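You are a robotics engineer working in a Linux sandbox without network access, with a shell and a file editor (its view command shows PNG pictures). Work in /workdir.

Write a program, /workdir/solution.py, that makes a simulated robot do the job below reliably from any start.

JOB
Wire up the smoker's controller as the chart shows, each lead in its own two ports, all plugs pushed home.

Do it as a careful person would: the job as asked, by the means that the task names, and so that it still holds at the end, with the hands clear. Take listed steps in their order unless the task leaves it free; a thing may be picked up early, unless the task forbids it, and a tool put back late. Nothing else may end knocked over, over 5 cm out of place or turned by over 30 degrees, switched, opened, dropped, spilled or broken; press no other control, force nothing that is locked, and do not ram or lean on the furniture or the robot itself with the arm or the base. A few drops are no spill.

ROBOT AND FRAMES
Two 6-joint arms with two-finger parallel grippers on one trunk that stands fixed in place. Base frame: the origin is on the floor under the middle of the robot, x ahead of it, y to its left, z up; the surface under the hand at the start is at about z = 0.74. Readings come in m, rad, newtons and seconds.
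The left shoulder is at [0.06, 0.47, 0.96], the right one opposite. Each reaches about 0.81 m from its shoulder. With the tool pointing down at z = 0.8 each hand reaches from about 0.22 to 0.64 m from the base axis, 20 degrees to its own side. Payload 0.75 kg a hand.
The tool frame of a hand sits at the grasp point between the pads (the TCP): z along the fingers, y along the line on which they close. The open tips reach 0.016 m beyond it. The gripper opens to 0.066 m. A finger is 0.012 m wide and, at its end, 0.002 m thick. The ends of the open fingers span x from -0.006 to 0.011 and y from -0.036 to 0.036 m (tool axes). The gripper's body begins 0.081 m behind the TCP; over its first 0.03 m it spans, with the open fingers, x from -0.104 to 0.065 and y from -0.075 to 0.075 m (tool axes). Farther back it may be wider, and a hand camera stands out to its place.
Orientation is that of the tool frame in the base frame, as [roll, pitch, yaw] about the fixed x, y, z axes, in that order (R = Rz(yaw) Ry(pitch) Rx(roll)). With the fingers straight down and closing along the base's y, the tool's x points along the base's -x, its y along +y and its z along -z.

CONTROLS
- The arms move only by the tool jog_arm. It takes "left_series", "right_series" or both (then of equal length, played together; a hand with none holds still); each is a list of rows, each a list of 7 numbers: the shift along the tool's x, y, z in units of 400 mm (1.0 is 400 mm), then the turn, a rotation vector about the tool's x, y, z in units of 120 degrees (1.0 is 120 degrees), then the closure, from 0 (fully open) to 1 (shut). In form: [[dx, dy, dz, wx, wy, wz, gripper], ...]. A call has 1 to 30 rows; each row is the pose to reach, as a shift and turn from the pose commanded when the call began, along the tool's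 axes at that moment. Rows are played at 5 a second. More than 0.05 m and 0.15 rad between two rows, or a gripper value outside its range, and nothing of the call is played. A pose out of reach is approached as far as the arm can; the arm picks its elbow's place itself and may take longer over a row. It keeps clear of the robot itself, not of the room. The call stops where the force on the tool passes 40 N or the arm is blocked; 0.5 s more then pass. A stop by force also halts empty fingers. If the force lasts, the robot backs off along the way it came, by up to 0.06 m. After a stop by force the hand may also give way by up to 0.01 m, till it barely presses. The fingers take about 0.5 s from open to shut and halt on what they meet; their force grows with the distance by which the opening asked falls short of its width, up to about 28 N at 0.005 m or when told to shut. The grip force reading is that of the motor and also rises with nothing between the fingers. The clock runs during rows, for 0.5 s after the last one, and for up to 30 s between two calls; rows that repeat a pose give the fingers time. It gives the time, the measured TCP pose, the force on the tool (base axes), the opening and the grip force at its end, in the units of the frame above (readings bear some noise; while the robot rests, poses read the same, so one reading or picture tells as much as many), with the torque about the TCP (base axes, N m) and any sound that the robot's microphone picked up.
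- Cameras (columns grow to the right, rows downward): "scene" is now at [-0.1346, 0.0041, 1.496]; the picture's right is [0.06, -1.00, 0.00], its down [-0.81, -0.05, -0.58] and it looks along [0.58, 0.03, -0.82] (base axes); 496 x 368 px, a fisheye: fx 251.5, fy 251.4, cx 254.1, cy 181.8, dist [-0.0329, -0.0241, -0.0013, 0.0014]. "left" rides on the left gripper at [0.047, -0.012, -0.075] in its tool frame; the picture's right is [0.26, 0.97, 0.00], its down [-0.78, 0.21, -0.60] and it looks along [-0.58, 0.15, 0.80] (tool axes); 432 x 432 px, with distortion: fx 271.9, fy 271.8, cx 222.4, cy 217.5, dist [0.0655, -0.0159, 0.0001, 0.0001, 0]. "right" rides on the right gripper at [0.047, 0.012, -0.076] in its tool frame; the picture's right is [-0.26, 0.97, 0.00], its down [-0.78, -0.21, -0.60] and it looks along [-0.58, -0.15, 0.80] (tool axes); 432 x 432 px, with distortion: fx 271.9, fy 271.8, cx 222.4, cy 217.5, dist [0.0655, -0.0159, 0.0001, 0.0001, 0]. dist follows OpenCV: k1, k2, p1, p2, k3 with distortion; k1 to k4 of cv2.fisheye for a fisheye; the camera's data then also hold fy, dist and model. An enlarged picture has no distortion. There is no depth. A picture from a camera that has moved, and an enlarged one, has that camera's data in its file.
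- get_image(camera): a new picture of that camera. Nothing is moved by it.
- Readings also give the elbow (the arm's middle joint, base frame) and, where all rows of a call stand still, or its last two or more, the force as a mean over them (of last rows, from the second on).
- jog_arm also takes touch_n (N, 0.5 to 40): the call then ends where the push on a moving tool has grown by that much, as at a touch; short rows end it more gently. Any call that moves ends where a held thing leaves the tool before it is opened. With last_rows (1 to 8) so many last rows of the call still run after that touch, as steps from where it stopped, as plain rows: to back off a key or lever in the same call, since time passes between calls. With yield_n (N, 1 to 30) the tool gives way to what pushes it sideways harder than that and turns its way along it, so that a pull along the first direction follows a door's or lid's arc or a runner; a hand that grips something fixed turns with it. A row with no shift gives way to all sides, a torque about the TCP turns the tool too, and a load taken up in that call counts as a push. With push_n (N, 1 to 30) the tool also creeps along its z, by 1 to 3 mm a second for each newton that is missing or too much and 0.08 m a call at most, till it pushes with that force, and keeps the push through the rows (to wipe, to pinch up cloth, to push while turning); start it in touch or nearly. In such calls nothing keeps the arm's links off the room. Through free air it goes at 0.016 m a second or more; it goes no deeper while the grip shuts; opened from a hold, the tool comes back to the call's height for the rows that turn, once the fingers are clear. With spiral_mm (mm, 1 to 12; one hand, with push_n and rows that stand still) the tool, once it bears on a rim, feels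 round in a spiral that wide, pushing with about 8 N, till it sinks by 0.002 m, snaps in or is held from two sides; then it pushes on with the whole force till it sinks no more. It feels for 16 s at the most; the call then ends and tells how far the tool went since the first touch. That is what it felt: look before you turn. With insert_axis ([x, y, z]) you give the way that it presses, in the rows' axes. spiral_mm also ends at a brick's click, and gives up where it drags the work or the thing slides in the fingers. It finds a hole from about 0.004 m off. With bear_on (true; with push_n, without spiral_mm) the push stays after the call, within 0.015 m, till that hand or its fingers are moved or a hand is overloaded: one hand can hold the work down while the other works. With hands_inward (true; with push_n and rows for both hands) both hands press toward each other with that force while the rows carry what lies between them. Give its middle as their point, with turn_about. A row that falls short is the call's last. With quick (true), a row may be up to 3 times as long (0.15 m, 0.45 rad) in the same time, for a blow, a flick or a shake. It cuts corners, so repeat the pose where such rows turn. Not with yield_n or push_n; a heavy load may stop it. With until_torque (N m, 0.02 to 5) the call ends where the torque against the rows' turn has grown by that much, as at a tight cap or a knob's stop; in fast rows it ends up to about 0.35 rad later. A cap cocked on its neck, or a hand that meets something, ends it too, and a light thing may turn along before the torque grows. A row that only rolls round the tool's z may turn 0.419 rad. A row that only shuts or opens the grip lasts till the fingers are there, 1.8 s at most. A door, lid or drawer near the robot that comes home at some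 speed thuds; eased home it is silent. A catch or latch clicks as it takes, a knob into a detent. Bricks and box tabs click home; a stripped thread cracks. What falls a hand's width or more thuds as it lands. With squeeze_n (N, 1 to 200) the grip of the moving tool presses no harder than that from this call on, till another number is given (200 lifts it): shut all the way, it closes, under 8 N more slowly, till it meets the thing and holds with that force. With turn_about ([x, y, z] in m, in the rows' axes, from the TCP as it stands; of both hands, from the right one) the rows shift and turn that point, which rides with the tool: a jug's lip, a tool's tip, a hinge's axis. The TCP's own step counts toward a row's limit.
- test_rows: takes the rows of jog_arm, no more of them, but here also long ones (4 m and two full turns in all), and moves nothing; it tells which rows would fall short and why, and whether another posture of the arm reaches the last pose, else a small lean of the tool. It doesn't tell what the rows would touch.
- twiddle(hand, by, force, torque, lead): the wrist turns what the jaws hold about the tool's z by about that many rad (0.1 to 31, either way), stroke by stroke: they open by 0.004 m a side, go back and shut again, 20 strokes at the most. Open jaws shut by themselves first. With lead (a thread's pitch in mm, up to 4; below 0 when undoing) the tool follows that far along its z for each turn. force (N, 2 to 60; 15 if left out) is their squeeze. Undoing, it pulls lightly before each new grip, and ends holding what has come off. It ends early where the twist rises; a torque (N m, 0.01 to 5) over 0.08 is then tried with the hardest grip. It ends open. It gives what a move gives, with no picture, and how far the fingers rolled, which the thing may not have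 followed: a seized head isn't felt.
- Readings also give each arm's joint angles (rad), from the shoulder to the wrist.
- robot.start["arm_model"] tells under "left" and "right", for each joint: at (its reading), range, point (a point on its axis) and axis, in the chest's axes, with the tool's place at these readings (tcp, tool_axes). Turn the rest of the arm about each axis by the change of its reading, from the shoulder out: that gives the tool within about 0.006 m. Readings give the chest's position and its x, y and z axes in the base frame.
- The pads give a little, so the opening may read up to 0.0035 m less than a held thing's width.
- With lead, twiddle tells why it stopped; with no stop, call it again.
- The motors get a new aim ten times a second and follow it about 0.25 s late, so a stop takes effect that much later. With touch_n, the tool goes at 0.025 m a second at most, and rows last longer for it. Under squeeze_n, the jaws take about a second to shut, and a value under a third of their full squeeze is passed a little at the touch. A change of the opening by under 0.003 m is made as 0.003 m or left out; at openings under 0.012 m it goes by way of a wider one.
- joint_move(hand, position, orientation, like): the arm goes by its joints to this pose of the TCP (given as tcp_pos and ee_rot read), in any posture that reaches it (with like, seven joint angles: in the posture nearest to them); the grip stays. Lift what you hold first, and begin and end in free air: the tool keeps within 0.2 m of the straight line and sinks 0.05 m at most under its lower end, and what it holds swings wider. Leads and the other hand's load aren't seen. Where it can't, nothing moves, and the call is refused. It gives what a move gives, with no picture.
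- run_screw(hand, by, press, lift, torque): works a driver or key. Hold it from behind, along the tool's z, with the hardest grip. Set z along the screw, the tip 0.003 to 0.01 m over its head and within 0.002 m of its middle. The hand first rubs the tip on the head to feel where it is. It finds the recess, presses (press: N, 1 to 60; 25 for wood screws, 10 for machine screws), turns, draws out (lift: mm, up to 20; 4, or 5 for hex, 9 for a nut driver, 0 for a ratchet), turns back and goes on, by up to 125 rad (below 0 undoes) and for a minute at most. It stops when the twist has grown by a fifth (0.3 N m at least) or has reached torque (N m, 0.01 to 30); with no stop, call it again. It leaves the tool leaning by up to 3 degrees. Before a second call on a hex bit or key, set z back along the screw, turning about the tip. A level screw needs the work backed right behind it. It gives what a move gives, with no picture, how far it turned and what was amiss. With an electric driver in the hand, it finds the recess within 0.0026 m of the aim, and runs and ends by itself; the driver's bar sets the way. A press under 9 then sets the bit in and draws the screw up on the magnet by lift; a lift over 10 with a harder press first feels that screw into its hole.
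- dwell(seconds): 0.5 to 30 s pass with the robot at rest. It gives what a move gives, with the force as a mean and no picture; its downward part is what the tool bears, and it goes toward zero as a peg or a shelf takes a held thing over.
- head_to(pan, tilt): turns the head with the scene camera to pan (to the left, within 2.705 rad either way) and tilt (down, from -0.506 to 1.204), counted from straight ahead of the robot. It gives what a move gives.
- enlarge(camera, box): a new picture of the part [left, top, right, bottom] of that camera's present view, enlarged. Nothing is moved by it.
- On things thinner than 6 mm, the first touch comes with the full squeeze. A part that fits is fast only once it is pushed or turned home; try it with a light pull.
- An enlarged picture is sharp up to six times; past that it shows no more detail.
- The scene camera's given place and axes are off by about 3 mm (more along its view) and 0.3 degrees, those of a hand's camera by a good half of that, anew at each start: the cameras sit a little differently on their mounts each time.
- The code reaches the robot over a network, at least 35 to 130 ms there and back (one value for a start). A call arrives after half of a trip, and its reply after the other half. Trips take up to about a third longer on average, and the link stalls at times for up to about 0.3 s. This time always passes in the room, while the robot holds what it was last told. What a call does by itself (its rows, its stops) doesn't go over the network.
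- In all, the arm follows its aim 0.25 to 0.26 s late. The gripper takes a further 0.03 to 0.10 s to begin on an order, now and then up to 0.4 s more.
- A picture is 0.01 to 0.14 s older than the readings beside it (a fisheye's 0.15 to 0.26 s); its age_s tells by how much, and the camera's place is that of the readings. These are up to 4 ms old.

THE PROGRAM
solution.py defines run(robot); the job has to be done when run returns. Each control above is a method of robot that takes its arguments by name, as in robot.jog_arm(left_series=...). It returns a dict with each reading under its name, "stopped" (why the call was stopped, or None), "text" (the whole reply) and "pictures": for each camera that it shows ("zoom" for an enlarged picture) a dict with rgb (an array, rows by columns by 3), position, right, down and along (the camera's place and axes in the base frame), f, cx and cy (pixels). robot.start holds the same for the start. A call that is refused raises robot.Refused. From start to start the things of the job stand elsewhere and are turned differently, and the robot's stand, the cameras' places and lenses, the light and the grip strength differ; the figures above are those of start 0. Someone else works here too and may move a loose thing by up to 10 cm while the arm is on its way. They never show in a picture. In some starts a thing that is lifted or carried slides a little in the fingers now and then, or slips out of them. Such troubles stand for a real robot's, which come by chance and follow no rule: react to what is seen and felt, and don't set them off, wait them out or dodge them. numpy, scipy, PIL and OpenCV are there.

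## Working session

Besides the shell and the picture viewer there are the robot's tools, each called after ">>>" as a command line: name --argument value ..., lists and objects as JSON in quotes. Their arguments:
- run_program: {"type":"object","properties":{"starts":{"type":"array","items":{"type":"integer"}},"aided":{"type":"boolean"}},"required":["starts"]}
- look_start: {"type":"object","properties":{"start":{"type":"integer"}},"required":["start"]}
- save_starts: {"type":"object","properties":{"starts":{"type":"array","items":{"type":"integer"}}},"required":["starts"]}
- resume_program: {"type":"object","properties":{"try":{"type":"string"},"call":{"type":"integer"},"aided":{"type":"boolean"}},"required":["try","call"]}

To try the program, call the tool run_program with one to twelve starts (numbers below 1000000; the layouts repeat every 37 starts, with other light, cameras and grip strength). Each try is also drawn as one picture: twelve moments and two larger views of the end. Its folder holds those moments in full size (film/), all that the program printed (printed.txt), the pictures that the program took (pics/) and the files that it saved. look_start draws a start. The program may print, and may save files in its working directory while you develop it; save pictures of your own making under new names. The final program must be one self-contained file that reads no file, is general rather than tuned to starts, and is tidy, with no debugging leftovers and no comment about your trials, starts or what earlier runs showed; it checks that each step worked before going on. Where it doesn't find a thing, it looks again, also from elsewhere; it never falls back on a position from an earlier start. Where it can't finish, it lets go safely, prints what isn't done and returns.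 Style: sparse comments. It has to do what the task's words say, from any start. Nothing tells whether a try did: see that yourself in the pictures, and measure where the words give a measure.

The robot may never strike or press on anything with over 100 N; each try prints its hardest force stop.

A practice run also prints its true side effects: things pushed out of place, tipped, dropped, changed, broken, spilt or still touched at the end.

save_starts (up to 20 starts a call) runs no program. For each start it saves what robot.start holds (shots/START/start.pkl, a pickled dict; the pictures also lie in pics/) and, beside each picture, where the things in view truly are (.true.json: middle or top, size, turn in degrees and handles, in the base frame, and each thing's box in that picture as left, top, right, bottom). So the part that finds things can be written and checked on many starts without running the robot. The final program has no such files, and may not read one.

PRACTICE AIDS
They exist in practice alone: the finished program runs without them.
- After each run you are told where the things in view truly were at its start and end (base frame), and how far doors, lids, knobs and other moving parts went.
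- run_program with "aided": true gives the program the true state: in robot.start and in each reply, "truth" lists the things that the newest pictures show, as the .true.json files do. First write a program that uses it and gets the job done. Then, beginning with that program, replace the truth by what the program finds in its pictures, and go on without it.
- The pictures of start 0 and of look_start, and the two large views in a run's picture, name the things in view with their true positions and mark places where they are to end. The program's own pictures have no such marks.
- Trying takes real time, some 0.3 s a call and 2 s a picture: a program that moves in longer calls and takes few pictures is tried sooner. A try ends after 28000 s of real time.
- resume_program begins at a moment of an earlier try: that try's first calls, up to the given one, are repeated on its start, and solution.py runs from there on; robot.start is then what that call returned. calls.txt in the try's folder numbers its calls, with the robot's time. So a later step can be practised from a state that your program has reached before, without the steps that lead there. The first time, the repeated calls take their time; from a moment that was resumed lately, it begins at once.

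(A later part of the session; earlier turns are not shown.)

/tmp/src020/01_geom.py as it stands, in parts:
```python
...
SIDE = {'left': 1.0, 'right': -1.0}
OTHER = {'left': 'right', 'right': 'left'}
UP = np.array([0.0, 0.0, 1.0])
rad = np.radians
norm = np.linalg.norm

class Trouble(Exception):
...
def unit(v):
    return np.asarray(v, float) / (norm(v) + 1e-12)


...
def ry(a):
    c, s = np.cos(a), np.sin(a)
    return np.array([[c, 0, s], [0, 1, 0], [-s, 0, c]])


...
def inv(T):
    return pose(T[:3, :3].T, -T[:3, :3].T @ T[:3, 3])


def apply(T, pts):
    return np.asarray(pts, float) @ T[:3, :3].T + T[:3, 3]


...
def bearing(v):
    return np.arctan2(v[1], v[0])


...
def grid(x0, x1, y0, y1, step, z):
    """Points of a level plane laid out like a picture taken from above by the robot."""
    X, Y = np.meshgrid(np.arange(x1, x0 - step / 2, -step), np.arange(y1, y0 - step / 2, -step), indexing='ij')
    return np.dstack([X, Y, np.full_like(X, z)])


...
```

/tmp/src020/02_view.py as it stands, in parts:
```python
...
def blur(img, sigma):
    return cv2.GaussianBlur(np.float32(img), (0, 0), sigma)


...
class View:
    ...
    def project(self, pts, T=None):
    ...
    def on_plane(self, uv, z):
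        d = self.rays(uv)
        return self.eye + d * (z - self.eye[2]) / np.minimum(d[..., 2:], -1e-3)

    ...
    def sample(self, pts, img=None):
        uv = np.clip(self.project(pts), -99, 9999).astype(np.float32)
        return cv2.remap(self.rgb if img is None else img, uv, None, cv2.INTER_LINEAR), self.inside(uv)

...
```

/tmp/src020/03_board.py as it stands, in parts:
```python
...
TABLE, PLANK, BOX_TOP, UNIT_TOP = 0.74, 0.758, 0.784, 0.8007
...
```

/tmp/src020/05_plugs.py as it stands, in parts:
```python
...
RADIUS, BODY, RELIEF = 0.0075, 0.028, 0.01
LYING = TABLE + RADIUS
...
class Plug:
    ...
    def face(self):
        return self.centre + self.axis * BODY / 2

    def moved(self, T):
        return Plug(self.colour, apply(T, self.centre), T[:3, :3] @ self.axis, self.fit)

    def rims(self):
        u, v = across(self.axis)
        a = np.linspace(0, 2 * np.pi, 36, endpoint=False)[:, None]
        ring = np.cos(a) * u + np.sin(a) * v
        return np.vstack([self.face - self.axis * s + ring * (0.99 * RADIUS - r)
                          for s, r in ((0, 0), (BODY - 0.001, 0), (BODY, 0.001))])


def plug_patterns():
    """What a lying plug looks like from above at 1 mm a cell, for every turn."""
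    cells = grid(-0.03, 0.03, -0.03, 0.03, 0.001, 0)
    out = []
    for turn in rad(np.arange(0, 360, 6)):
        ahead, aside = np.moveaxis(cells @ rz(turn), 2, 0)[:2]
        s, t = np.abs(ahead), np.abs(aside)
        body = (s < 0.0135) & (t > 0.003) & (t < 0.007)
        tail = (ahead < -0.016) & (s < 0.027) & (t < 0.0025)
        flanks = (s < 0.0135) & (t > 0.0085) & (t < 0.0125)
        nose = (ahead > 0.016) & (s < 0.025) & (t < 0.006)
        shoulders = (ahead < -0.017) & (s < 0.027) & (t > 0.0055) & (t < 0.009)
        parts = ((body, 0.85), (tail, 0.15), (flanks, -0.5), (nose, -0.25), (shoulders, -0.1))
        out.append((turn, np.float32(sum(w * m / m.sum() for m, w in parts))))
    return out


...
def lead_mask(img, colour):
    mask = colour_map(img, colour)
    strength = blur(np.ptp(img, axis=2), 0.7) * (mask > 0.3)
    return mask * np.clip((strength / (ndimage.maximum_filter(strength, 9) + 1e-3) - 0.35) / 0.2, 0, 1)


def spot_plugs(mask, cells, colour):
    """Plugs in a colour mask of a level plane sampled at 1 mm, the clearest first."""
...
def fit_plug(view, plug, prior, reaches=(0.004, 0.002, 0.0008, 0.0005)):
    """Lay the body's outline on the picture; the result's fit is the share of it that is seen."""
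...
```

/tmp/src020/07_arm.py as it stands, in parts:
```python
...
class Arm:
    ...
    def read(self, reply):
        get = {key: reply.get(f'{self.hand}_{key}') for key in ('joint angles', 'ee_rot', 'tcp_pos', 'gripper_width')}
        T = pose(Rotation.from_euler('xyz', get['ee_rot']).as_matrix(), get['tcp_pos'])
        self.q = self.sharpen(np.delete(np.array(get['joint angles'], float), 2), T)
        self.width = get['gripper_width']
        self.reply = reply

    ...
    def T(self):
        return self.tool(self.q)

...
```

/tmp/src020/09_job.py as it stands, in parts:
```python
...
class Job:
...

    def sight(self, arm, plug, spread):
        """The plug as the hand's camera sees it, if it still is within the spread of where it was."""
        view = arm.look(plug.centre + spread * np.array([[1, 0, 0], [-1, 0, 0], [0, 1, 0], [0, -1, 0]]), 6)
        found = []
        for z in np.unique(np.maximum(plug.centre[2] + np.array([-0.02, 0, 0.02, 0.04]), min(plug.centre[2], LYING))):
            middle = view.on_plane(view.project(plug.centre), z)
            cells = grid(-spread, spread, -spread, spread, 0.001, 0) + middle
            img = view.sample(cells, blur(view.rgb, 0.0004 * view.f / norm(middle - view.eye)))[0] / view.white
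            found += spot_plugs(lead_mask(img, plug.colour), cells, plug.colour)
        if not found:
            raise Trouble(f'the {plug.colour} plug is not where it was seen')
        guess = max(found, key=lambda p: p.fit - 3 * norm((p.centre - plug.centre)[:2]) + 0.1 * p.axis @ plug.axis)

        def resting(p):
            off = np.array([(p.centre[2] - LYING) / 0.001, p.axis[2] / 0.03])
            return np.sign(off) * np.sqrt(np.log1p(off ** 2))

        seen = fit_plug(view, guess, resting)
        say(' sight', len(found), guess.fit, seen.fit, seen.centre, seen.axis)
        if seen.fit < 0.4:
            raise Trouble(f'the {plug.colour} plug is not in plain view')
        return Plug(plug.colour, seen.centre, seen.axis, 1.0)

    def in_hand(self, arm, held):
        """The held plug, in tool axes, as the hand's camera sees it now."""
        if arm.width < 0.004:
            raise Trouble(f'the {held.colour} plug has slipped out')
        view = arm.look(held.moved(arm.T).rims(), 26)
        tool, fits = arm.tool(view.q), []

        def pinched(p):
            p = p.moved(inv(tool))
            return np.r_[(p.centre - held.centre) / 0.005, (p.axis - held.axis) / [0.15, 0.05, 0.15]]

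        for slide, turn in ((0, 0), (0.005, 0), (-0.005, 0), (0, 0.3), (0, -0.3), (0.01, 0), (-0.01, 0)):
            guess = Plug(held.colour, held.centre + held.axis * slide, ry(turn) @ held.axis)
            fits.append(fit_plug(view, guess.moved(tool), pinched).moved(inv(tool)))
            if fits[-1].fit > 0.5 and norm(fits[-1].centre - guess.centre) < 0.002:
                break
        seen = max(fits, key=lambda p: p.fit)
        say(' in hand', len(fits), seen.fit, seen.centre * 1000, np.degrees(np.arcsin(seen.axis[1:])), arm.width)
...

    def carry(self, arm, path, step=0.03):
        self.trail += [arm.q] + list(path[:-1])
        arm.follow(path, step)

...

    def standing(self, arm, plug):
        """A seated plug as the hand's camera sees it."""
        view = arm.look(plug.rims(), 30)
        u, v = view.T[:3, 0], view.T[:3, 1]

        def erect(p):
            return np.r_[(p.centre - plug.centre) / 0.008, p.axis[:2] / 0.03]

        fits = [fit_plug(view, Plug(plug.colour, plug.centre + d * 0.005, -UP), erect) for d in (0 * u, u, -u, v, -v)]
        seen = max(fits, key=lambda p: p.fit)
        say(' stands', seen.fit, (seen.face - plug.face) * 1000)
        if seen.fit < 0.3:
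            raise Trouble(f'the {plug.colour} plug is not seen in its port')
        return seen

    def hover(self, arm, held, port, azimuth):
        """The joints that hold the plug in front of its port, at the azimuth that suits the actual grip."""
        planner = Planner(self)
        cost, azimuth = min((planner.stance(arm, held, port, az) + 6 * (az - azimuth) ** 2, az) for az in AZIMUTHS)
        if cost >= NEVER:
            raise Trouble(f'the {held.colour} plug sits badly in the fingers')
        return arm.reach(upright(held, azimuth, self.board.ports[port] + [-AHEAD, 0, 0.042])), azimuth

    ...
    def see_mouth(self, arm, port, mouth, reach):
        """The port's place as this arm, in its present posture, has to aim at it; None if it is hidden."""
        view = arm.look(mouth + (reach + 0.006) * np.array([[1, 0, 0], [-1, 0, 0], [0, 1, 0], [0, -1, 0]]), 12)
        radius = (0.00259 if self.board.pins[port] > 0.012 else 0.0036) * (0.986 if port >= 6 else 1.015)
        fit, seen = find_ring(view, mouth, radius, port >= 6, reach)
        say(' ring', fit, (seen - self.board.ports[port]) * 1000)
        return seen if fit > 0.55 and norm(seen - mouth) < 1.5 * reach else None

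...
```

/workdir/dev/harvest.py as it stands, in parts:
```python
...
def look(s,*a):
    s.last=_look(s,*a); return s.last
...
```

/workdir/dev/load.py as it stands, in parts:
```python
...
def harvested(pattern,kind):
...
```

```bash
cd /workdir; python3 - <<'E'
import re
p='src/09_job.py'; s=open(p).read()
a=s.index("    def sight(self, arm, plug, spread):"); b=s.index("    def carry(self")
s=s[:a]+'''    def sight(self, arm, plug, spread):
        """The plug as the hand's camera sees it, if it still is within the spread of where it was."""
        view = arm.look(plug.centre + spread * STAR, 6)
        found, pin = [], self.board.pins[self.wiring[plug.colour][0]]
        for z in np.unique(np.maximum(plug.centre[2] + np.array([-0.02, 0, 0.02, 0.04]), min(plug.centre[2], LYING))):
            middle = view.on_plane(view.project(plug.centre), z)
            cells = grid(-spread, spread, -spread, spread, 0.001, 0) + middle
            img = view.sample(cells, blur(view.rgb, 0.0004 * view.f / norm(middle - view.eye)))[0] / view.white
            found += spot_plugs(lead_mask(img, plug.colour), cells, plug.colour)
        fits = [] if plug.fit < 1 else [fit_plug(view, plug, lambda p: resting(p, pin))]
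        if found:
            guess = max(found, key=lambda p: p.fit - 3 * norm((p.centre - plug.centre)[:2]) + 0.1 * p.axis @ plug.axis)
            propped = Plug(plug.colour, view.on_plane(view.project(guess.centre), guess.centre[2] + 0.006), guess.axis - UP * 0.4)
            fits += [fit_plug(view, start, lambda p: resting(p, pin)) for start in (guess, propped)]
        seen = max(fits, key=lambda p: p.fit - 0.08 * abs(p.axis[2]) + 0.1 * p.axis @ plug.axis, default=None)
        if seen is None or seen.fit < 0.4:
            raise Trouble(f'the {plug.colour} plug is not in plain view where it was')
        say(' sight', len(found), seen.fit, seen.centre, seen.axis)
        return Plug(plug.colour, seen.centre, seen.axis, 1.0)

    def in_hand(self, arm, held):
        """The held plug, in tool axes, as the hand's camera sees it now."""
        if arm.width < 0.004:
            raise Trouble(f'the {held.colour} plug has slipped out')
        view = arm.look(held.moved(arm.T).rims(), 26)
        tool, fits = arm.tool(view.q), []

        def fitted(centre, axis):
            def pinched(p):
                p = p.moved(inv(tool))
                return np.r_[(p.centre - held.centre) / 0.006, (p.axis - axis) / [0.2, 0.05, 0.2]]

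            return fit_plug(view, Plug(held.colour, centre, axis).moved(tool), pinched).moved(inv(tool))

        for slide, turn in ((0, 0), (0.005, 0), (-0.005, 0), (0, 0.3), (0, -0.3), (0.01, 0), (-0.01, 0)):
            fits.append(fitted(held.centre + held.axis * slide, ry(turn) @ held.axis))
            if fits[-1].fit > 0.55 and norm(fits[-1].centre - held.centre - held.axis * slide) < 0.002:
                break
        seen = max(fits, key=lambda p: p.fit)
        # a lean toward the camera has nearly the outline of the same lean away from it
        line = unit((seen.centre - apply(inv(tool), view.eye)) * [1, 0, 1])
        mirrored = fitted(seen.centre, seen.axis - 2 * line * (seen.axis @ line))
        seen = max(seen, mirrored, key=lambda p: p.fit - 0.6 * norm(p.axis - held.axis) - 12 * norm(p.centre - held.centre))
        say(' in hand', len(fits), seen.fit, seen.centre * 1000, np.degrees(np.arcsin(seen.axis[1:])), arm.width)
        if seen.fit < 0.25:
            raise Trouble(f'the {held.colour} plug is not seen in the fingers')
        return seen

'''+s[b:]
a=s.index("    def standing(self, arm, plug):"); b=s.index("    def hover(self")
s=s[:a]+'''    def standing(self, arm, plug, mouth):
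        """A seated plug as the hand's camera sees it; its mirror image in the lid is ruled out by the mouth's height."""
        view = arm.look(plug.rims(), 30)

        def erect(p):
            return np.r_[(p.centre - plug.centre) / 0.008, p.axis[:2] / 0.03, max(mouth[2] - 0.0007 - p.face[2], 0) / 0.0001]

        middle, aside = mouth + UP * BODY / 2, view.T[:3, 0] * 0.005
        starts = [plug.centre, middle, middle + UP * 0.004, middle + UP * 0.009, middle + aside, middle - aside]
        seen = max((fit_plug(view, Plug(plug.colour, start, -UP), erect) for start in starts), key=lambda p: p.fit)
        say(' stands', seen.fit, (seen.face - mouth) * 1000)
        if seen.fit < 0.3:
            raise Trouble(f'the {plug.colour} plug is not seen in its port')
        return seen

'''+s[b:]
s=s.replace("mouth + (reach + 0.006) * np.array([[1, 0, 0], [-1, 0, 0], [0, 1, 0], [0, -1, 0]])","mouth + (reach + 0.006) * STAR")
open(p,'w').write(s)
p='src/01_geom.py'; s=open(p).read()
s=s.replace("UP = np.array([0.0, 0.0, 1.0])\n","UP = np.array([0.0, 0.0, 1.0])\nSTAR = np.array([[1.0, 0, 0], [-1, 0, 0], [0, 1, 0], [0, -1, 0]])\n").replace("OTHER = {'left': 'right', 'right': 'left'}\n","")
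open(p,'w').write(s)
p='src/05_plugs.py'; s=open(p).read()
s=s.replace('''def plug_patterns():''','''def resting(plug, pin):
    """How far a plug is from lying on the table, flat or propped on its pin."""
    sine, cosine = plug.axis[2], norm(plug.axis[:2])
    height = max(RADIUS * cosine + BODY / 2 * (np.hypot(sine, 0.03) - 0.03), 0.002 * cosine - (BODY / 2 + pin) * sine)
    off = np.array([(plug.centre[2] - TABLE - height) / 0.001, sine / 0.1])
    return np.sign(off) * np.sqrt(np.log1p(off ** 2))


def plug_patterns():''')
open(p,'w').write(s)
E
grep -n OTHER src/*.py
cat > dev/ev.py <<'E'
exec(open('/workdir/dev/load.py').read())
from types import SimpleNamespace as NS
WIR={'orange': [1, 6], 'red': [0, 7], 'yellow': [3, 8], 'purple': [2, 9], 'blue': [5, 10], 'green': [4, 11]}
def say(*a): pass
kind=sys.argv[1]; last=None
for e in harvested(sys.argv[2],kind):
    job=NS(board=NS(pins=e['pins'],ports=e['ports']),wiring=WIR)
    arm=NS(look=lambda *a:e['view'],width=e['width'],T=e['tool'],tool=lambda q:e['tool'])
    g,o=e['given'],e['seen']
    try:
        if kind=='sight':
            if e['args'][0]<0.05 and last: g=last
            elif e['args'][0]>0.05: g.fit=0.9
            last=r=Job.sight(job,arm,g,*e['args']); f=lambda p:f'{p.centre[0]:.3f},{p.centre[1]:.3f},{p.centre[2]:.4f} h{np.degrees(bearing(p.axis)):.0f} i{np.degrees(np.arcsin(p.axis[2])):.0f}'
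            if o is None or norm(r.centre-o.centre)>0.0025 or norm(r.axis-o.axis)>0.1 or abs(r.axis[2])>0.15: print(e['run'],e['n'],g.colour[:3],o and f(o),'->',f(r))
        elif kind=='in_hand':
            r=Job.in_hand(job,arm,g); f=lambda p:f'{np.round(p.centre*1000,1)} t{np.degrees(np.arcsin(p.axis[2])):.0f} {p.fit:.2f}'
            if o is None or norm(r.centre-o.centre)>0.001 or norm(r.axis-o.axis)>0.03: print(e['run'],e['n'],g.colour[:3],f(g),'|',o and f(o),'->',f(r))
        else:
            port=norm(e['ports']-g.face,axis=1).argmin(); m=e['mouth'] if norm(e['mouth']-e['ports'][port])<0.01 else e['ports'][port]
            r=Job.standing(job,arm,g,m); f=lambda p:f'{np.round((p.face-m)*1000,1)} {p.fit:.2f}'
            if o is None or norm(r.centre-o.centre)>0.0007 or r.face[2]-m[2]>0.001: print(e['run'],e['n'],g.colour[:3],port,o and f(o),'->',f(r))
    except Trouble as t: print(e['run'],e['n'],g.colour[:3],'TROUBLE',t); last=None
E
(python3 dev/ev.py in_hand '020_*'; python3 dev/ev.py standing '020_*') > /tmp/e1 2>&1 & python3 dev/ev.py sight '020_*' > /tmp/e2 2>&1; wait; cat /tmp/e1 /tmp/e2
```

```text
020_11 274 blu [ 3.7  0.  11.6] t32 0.00 | [-0.  -0.4 17.8] t9 0.71 -> [ 1.5  0.  12.1] t33 0.57
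020_11 541 ora [ 3.5  0.  11.8] t40 0.00 | [-1.4  1.3 17.6] t36 0.56 -> [ 0.1  0.4 12.8] t36 0.55
020_2 158 pur [ 4.5 -0.2 12.7] t43 0.00 | [ 4.9 -0.5 11.8] t39 0.53 -> [ 3.   0.7 17.7] t39 0.54
020_2 290 blu [ 3.5  0.  11.8] t40 0.00 | [ 3.   0.1 11. ] t42 0.70 -> [ 2.7 -0.1 11.9] t38 0.71
020_2 447 yel [ 3.8  0.  11.3] t24 0.00 | [3.4 0.1 8.9] t15 0.60 -> [3.1 0.1 9.4] t24 0.59
020_2 450 yel [3.4 0.1 8.9] t15 0.00 | [4.1 0.4 8.1] t13 0.51 -> [3.6 0.1 9.2] t26 0.60
020_2 457 yel [4.1 0.4 8.1] t13 0.00 | [4.2 0.5 7.7] t12 0.53 -> [3.5 0.1 9.2] t27 0.61
020_2 475 yel [4.2 0.5 7.7] t12 0.00 | [4.1 0.5 7.5] t11 0.53 -> [3.4 0.1 9.3] t27 0.61
020_2 492 yel [4.1 0.5 7.5] t11 0.00 | [-1.6 -0.2 -1.4] t2 0.36 -> [-3.6 -0.3  4.9] t12 0.37
020_7 80 blu [ 2.7 -0.2 14.9] t38 0.00 | [ 2.4 -0.4 16.2] t39 0.69 -> [ 2.2 -0.5 17. ] t35 0.72
020_7 222 red [ 3.5  0.  11.8] t40 0.00 | [ 4.3  0.2 11.2] t39 0.60 -> [ 4.2  0.3 11.8] t37 0.63
020_7 447 pur [ 4.   0.  10.5] t0 0.00 | [ 3.2 -0.4 16. ] t3 0.49 -> [ 4.3  0.1 11.6] t32 0.57
020_0 132 pur 9 [ 0.7  0.1 -4.7] 0.74 -> [ 0.6  0.2 -0.4] 0.72
020_0 165 red 0 [-0.6 -0.4  6. ] 0.79 -> [-0.6 -0.4  6. ] 0.79
020_0 207 red 7 [-0.4  0.2 -4.3] 0.76 -> [-0.2  0.4  0.1] 0.72
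020_0 244 ora 6 [-1.9 -0.5  2.4] 0.88 -> [-1.9 -0.5  2.4] 0.88
020_0 314 ora 6 [-2.1 -0.1  2.1] 0.88 -> [-2.1 -0.1  2.1] 0.88
020_0 350 yel 8 [ 0.1  0.1 -5.7] 0.73 -> [-0.2  0.1  0.2] 0.68
020_0 361 yel 8 [-0.8  0.6  2.8] 0.73 -> [-0.8  0.6  2.8] 0.73
020_0 363 yel 8 [-0.1  0.5  2.3] 0.71 -> [-0.1  0.5  2.3] 0.71
020_0 365 yel 8 [-0.3  0.7  2.2] 0.71 -> [-0.3  0.7  2.2] 0.71
020_0 382 yel 8 [-0.7  1.3  8.8] 0.59 -> [-0.4  1.4 10.9] 0.88
020_0 384 yel 8 [ 0.3  0.8 10. ] 0.88 -> [ 0.3  0.8 10. ] 0.88
020_0 386 yel 8 [ 0.6  0.7 10. ] 0.89 -> [ 0.6  0.7 10. ] 0.89
020_0 409 yel 8 [-0.3  0.  -5.1] 0.69 -> [-0.3  0.  -0.5] 0.66
020_0 499 yel 8 [0.2 0.3 5.7] 0.82 -> [0.2 0.3 5.7] 0.82
020_0 501 yel 8 [0.7 0.2 5.9] 0.79 -> [0.7 0.2 5.9] 0.79
020_0 503 yel 8 [1.2 0.  5.7] 0.81 -> [1.2 0.  5.7] 0.81
020_0 525 yel 8 [ 0.4  0.2 -6. ] 0.69 -> [ 0.3  0.2 -0. ] 0.65
020_0 734 gre 11 [ 0.4 -0.  -3.9] 0.72 -> [ 0.1 -0.  -0.2] 0.71
020_11 91 red 0 [-1.8 -1.3  5.2] 0.89 -> [-1.8 -1.3  5.2] 0.89
020_11 102 red 0 [-1.1 -0.6  2.1] 0.86 -> [-1.1 -0.6  2.1] 0.86
020_11 111 red 0 [-0.6 -0.5  1.3] 0.83 -> [-0.6 -0.5  1.2] 0.84
020_11 113 red 0 [-1.  -0.6  1.8] 0.82 -> [-1.  -0.6  1.8] 0.83
020_11 115 red 0 [-1.  -0.5  1.8] 0.81 -> [-1.  -0.5  1.8] 0.82
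020_2 201 pur 9 [-1.6  0.2 -2.1] 0.74 -> [-1.7  0.2  0.6] 0.67
020_2 235 gre 4 [ 1.  -1.7 -1.7] 0.84 -> [ 0.  -0.2 -0.9] 0.74
020_2 388 yel 8 [-0.6 -0.1 -1.6] 0.76 -> [-0.9 -0.1 -0.3] 0.64
020_2 502 yel TROUBLE the yellow plug is not seen in its port
020_5 410 yel 8 [-1.7  0.3 -3.4] 0.74 -> [-1.8  0.3  0.3] 0.71
020_5 566 ora 6 [-2.   0.   4.8] 0.87 -> [-2.   0.   4.8] 0.88
020_5 578 ora 6 [-2.6  0.   5.1] 0.88 -> [-2.6  0.   5.1] 0.88
020_5 580 ora 6 [-2.4  0.2  4.9] 0.88 -> [-2.4  0.2  4.9] 0.88
020_5 582 ora 6 [-2.3  0.1  4.7] 0.86 -> [-2.3  0.1  4.7] 0.86
020_5 615 ora 6 [-2.4 -0.6  2.8] 0.88 -> [-2.4 -0.6  2.8] 0.88
020_5 626 ora 6 [-2.2 -0.7  2.5] 0.88 -> [-2.3 -0.7  2.5] 0.88
020_5 628 ora 6 [-2.4 -1.   2.8] 0.89 -> [-2.4 -1.   2.8] 0.89
020_5 630 ora 6 [-2.7 -0.9  2.7] 0.89 -> [-2.7 -0.9  2.7] 0.89
020_7 316 ora 6 [ 0.4  0.1 -4.7] 0.72 -> [ 0.   0.1 -0.1] 0.71
020_7 578 pur 9 [-1.8  0.3 -3.1] 0.69 -> [-2.   0.4  0.6] 0.68
020_7 702 gre 11 [-0.4  0.2  5.1] 0.87 -> [-0.4  0.2  5.1] 0.87
020_9 305 yel 8 [ 0.1 -0.  -4.3] 0.76 -> [-0.  -0.   0.2] 0.72
020_9 456 ora 6 [-0.1  0.3 -3.1] 0.76 -> [-0.2  0.3  0.3] 0.72
020_0 420 yel 0.447,-0.193,0.7543 h-132 i-11 -> 0.447,-0.193,0.7542 h-132 i-13
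020_0 422 yel 0.447,-0.193,0.7540 h-129 i-25 -> 0.447,-0.193,0.7540 h-129 i-25
020_0 424 yel 0.446,-0.193,0.7535 h51 i25 -> 0.447,-0.193,0.7539 h-129 i-25
020_0 434 yel 0.448,-0.194,0.7561 h-129 i-27 -> 0.448,-0.194,0.7560 h-129 i-27
020_0 444 yel 0.447,-0.194,0.7523 h-123 i-1 -> 0.448,-0.193,0.7554 h-129 i-26
020_0 454 yel 0.447,-0.193,0.7551 h-129 i-26 -> 0.447,-0.193,0.7551 h-129 i-27
020_0 485 yel 0.447,-0.194,0.7552 h-134 i-9 -> 0.447,-0.194,0.7551 h-133 i-10
020_0 487 yel 0.447,-0.193,0.7536 h-129 i-25 -> 0.447,-0.193,0.7536 h-129 i-25
020_0 489 yel 0.446,-0.193,0.7535 h51 i25 -> 0.447,-0.193,0.7539 h-129 i-25
020_0 538 yel 0.430,-0.129,0.7545 h169 i-6 -> 0.430,-0.129,0.7548 h171 i-26
020_0 540 yel 0.429,-0.129,0.7551 h170 i-21 -> 0.430,-0.129,0.7549 h171 i-27
020_0 633 blu 0.324,-0.070,0.7476 h-173 i5 -> 0.324,-0.069,0.7485 h-172 i-5
020_11 530 ora 0.361,-0.056,0.7515 h-92 i-14 -> 0.361,-0.056,0.7514 h-92 i-15
020_11 532 ora 0.361,-0.056,0.7508 h-92 i-12 -> 0.361,-0.056,0.7507 h-92 i-13
020_11 534 ora 0.361,-0.056,0.7509 h-92 i-13 -> 0.361,-0.056,0.7509 h-92 i-13
020_2 399 yel 0.439,-0.071,0.7568 h-147 i-3 -> 0.439,-0.071,0.7570 h-142 i-33
020_2 401 yel 0.438,-0.071,0.7578 h-142 i-32 -> 0.438,-0.071,0.7575 h-142 i-32
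020_2 403 yel 0.443,-0.067,0.7577 h36 i16 -> 0.438,-0.071,0.7564 h-141 i-34
020_2 415 yel 0.439,-0.071,0.7550 h-139 i-1 -> 0.439,-0.071,0.7560 h-142 i-31
020_2 417 yel 0.439,-0.071,0.7547 h-140 i-0 -> 0.439,-0.071,0.7560 h-142 i-31
020_2 419 yel 0.439,-0.071,0.7543 h-139 i-0 -> 0.439,-0.071,0.7560 h-142 i-31
020_7 397 pur 0.384,-0.018,0.7489 h146 i-17 -> 0.385,-0.019,0.7515 h146 i-22
020_7 399 pur 0.385,-0.019,0.7531 h147 i-24 -> 0.385,-0.019,0.7530 h147 i-24
020_7 401 pur 0.385,-0.019,0.7545 h146 i-26 -> 0.385,-0.019,0.7545 h146 i-26
020_7 423 pur 0.316,-0.062,0.7482 h-166 i-1 -> 0.320,-0.062,0.7514 h-173 i-31
020_7 425 pur None -> 0.321,-0.062,0.7536 h-174 i-32
020_7 436 pur 0.321,-0.062,0.7523 h-175 i0 -> 0.322,-0.062,0.7539 h-174 i-32
020_7 438 pur 0.321,-0.062,0.7542 h-176 i-0 -> 0.321,-0.062,0.7532 h-174 i-32
020_7 440 pur 0.320,-0.062,0.7556 h-177 i-1 -> 0.321,-0.062,0.7540 h-174 i-34
020_7 461 pur 0.318,-0.065,0.7513 h-173 i-22 -> 0.318,-0.065,0.7518 h-173 i-22
020_7 463 pur 0.318,-0.065,0.7513 h-173 i-4 -> 0.318,-0.065,0.7520 h-173 i-24
020_7 465 pur 0.324,-0.062,0.7500 h-172 i1 -> 0.324,-0.062,0.7498 h-171 i-10
020_7 480 pur 0.322,-0.065,0.7533 h-174 i-17 -> 0.323,-0.065,0.7526 h-174 i-27
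020_7 500 pur 0.346,-0.119,0.7532 h-145 i-26 -> 0.346,-0.119,0.7531 h-145 i-26
020_7 502 pur 0.347,-0.119,0.7517 h-146 i-1 -> 0.347,-0.118,0.7524 h-145 i-27
020_7 515 pur 0.347,-0.118,0.7483 h-147 i-1 -> 0.347,-0.118,0.7508 h-145 i-25
020_7 517 pur 0.347,-0.118,0.7520 h-146 i-11 -> 0.347,-0.118,0.7526 h-145 i-27
020_7 537 pur 0.318,-0.059,0.7491 h-175 i-17 -> 0.318,-0.059,0.7502 h-174 i-16
020_7 539 pur 0.317,-0.060,0.7514 h-169 i0 -> 0.318,-0.060,0.7514 h-175 i-19
020_7 541 pur 0.318,-0.059,0.7517 h-175 i-19 -> 0.318,-0.059,0.7516 h-175 i-19
```

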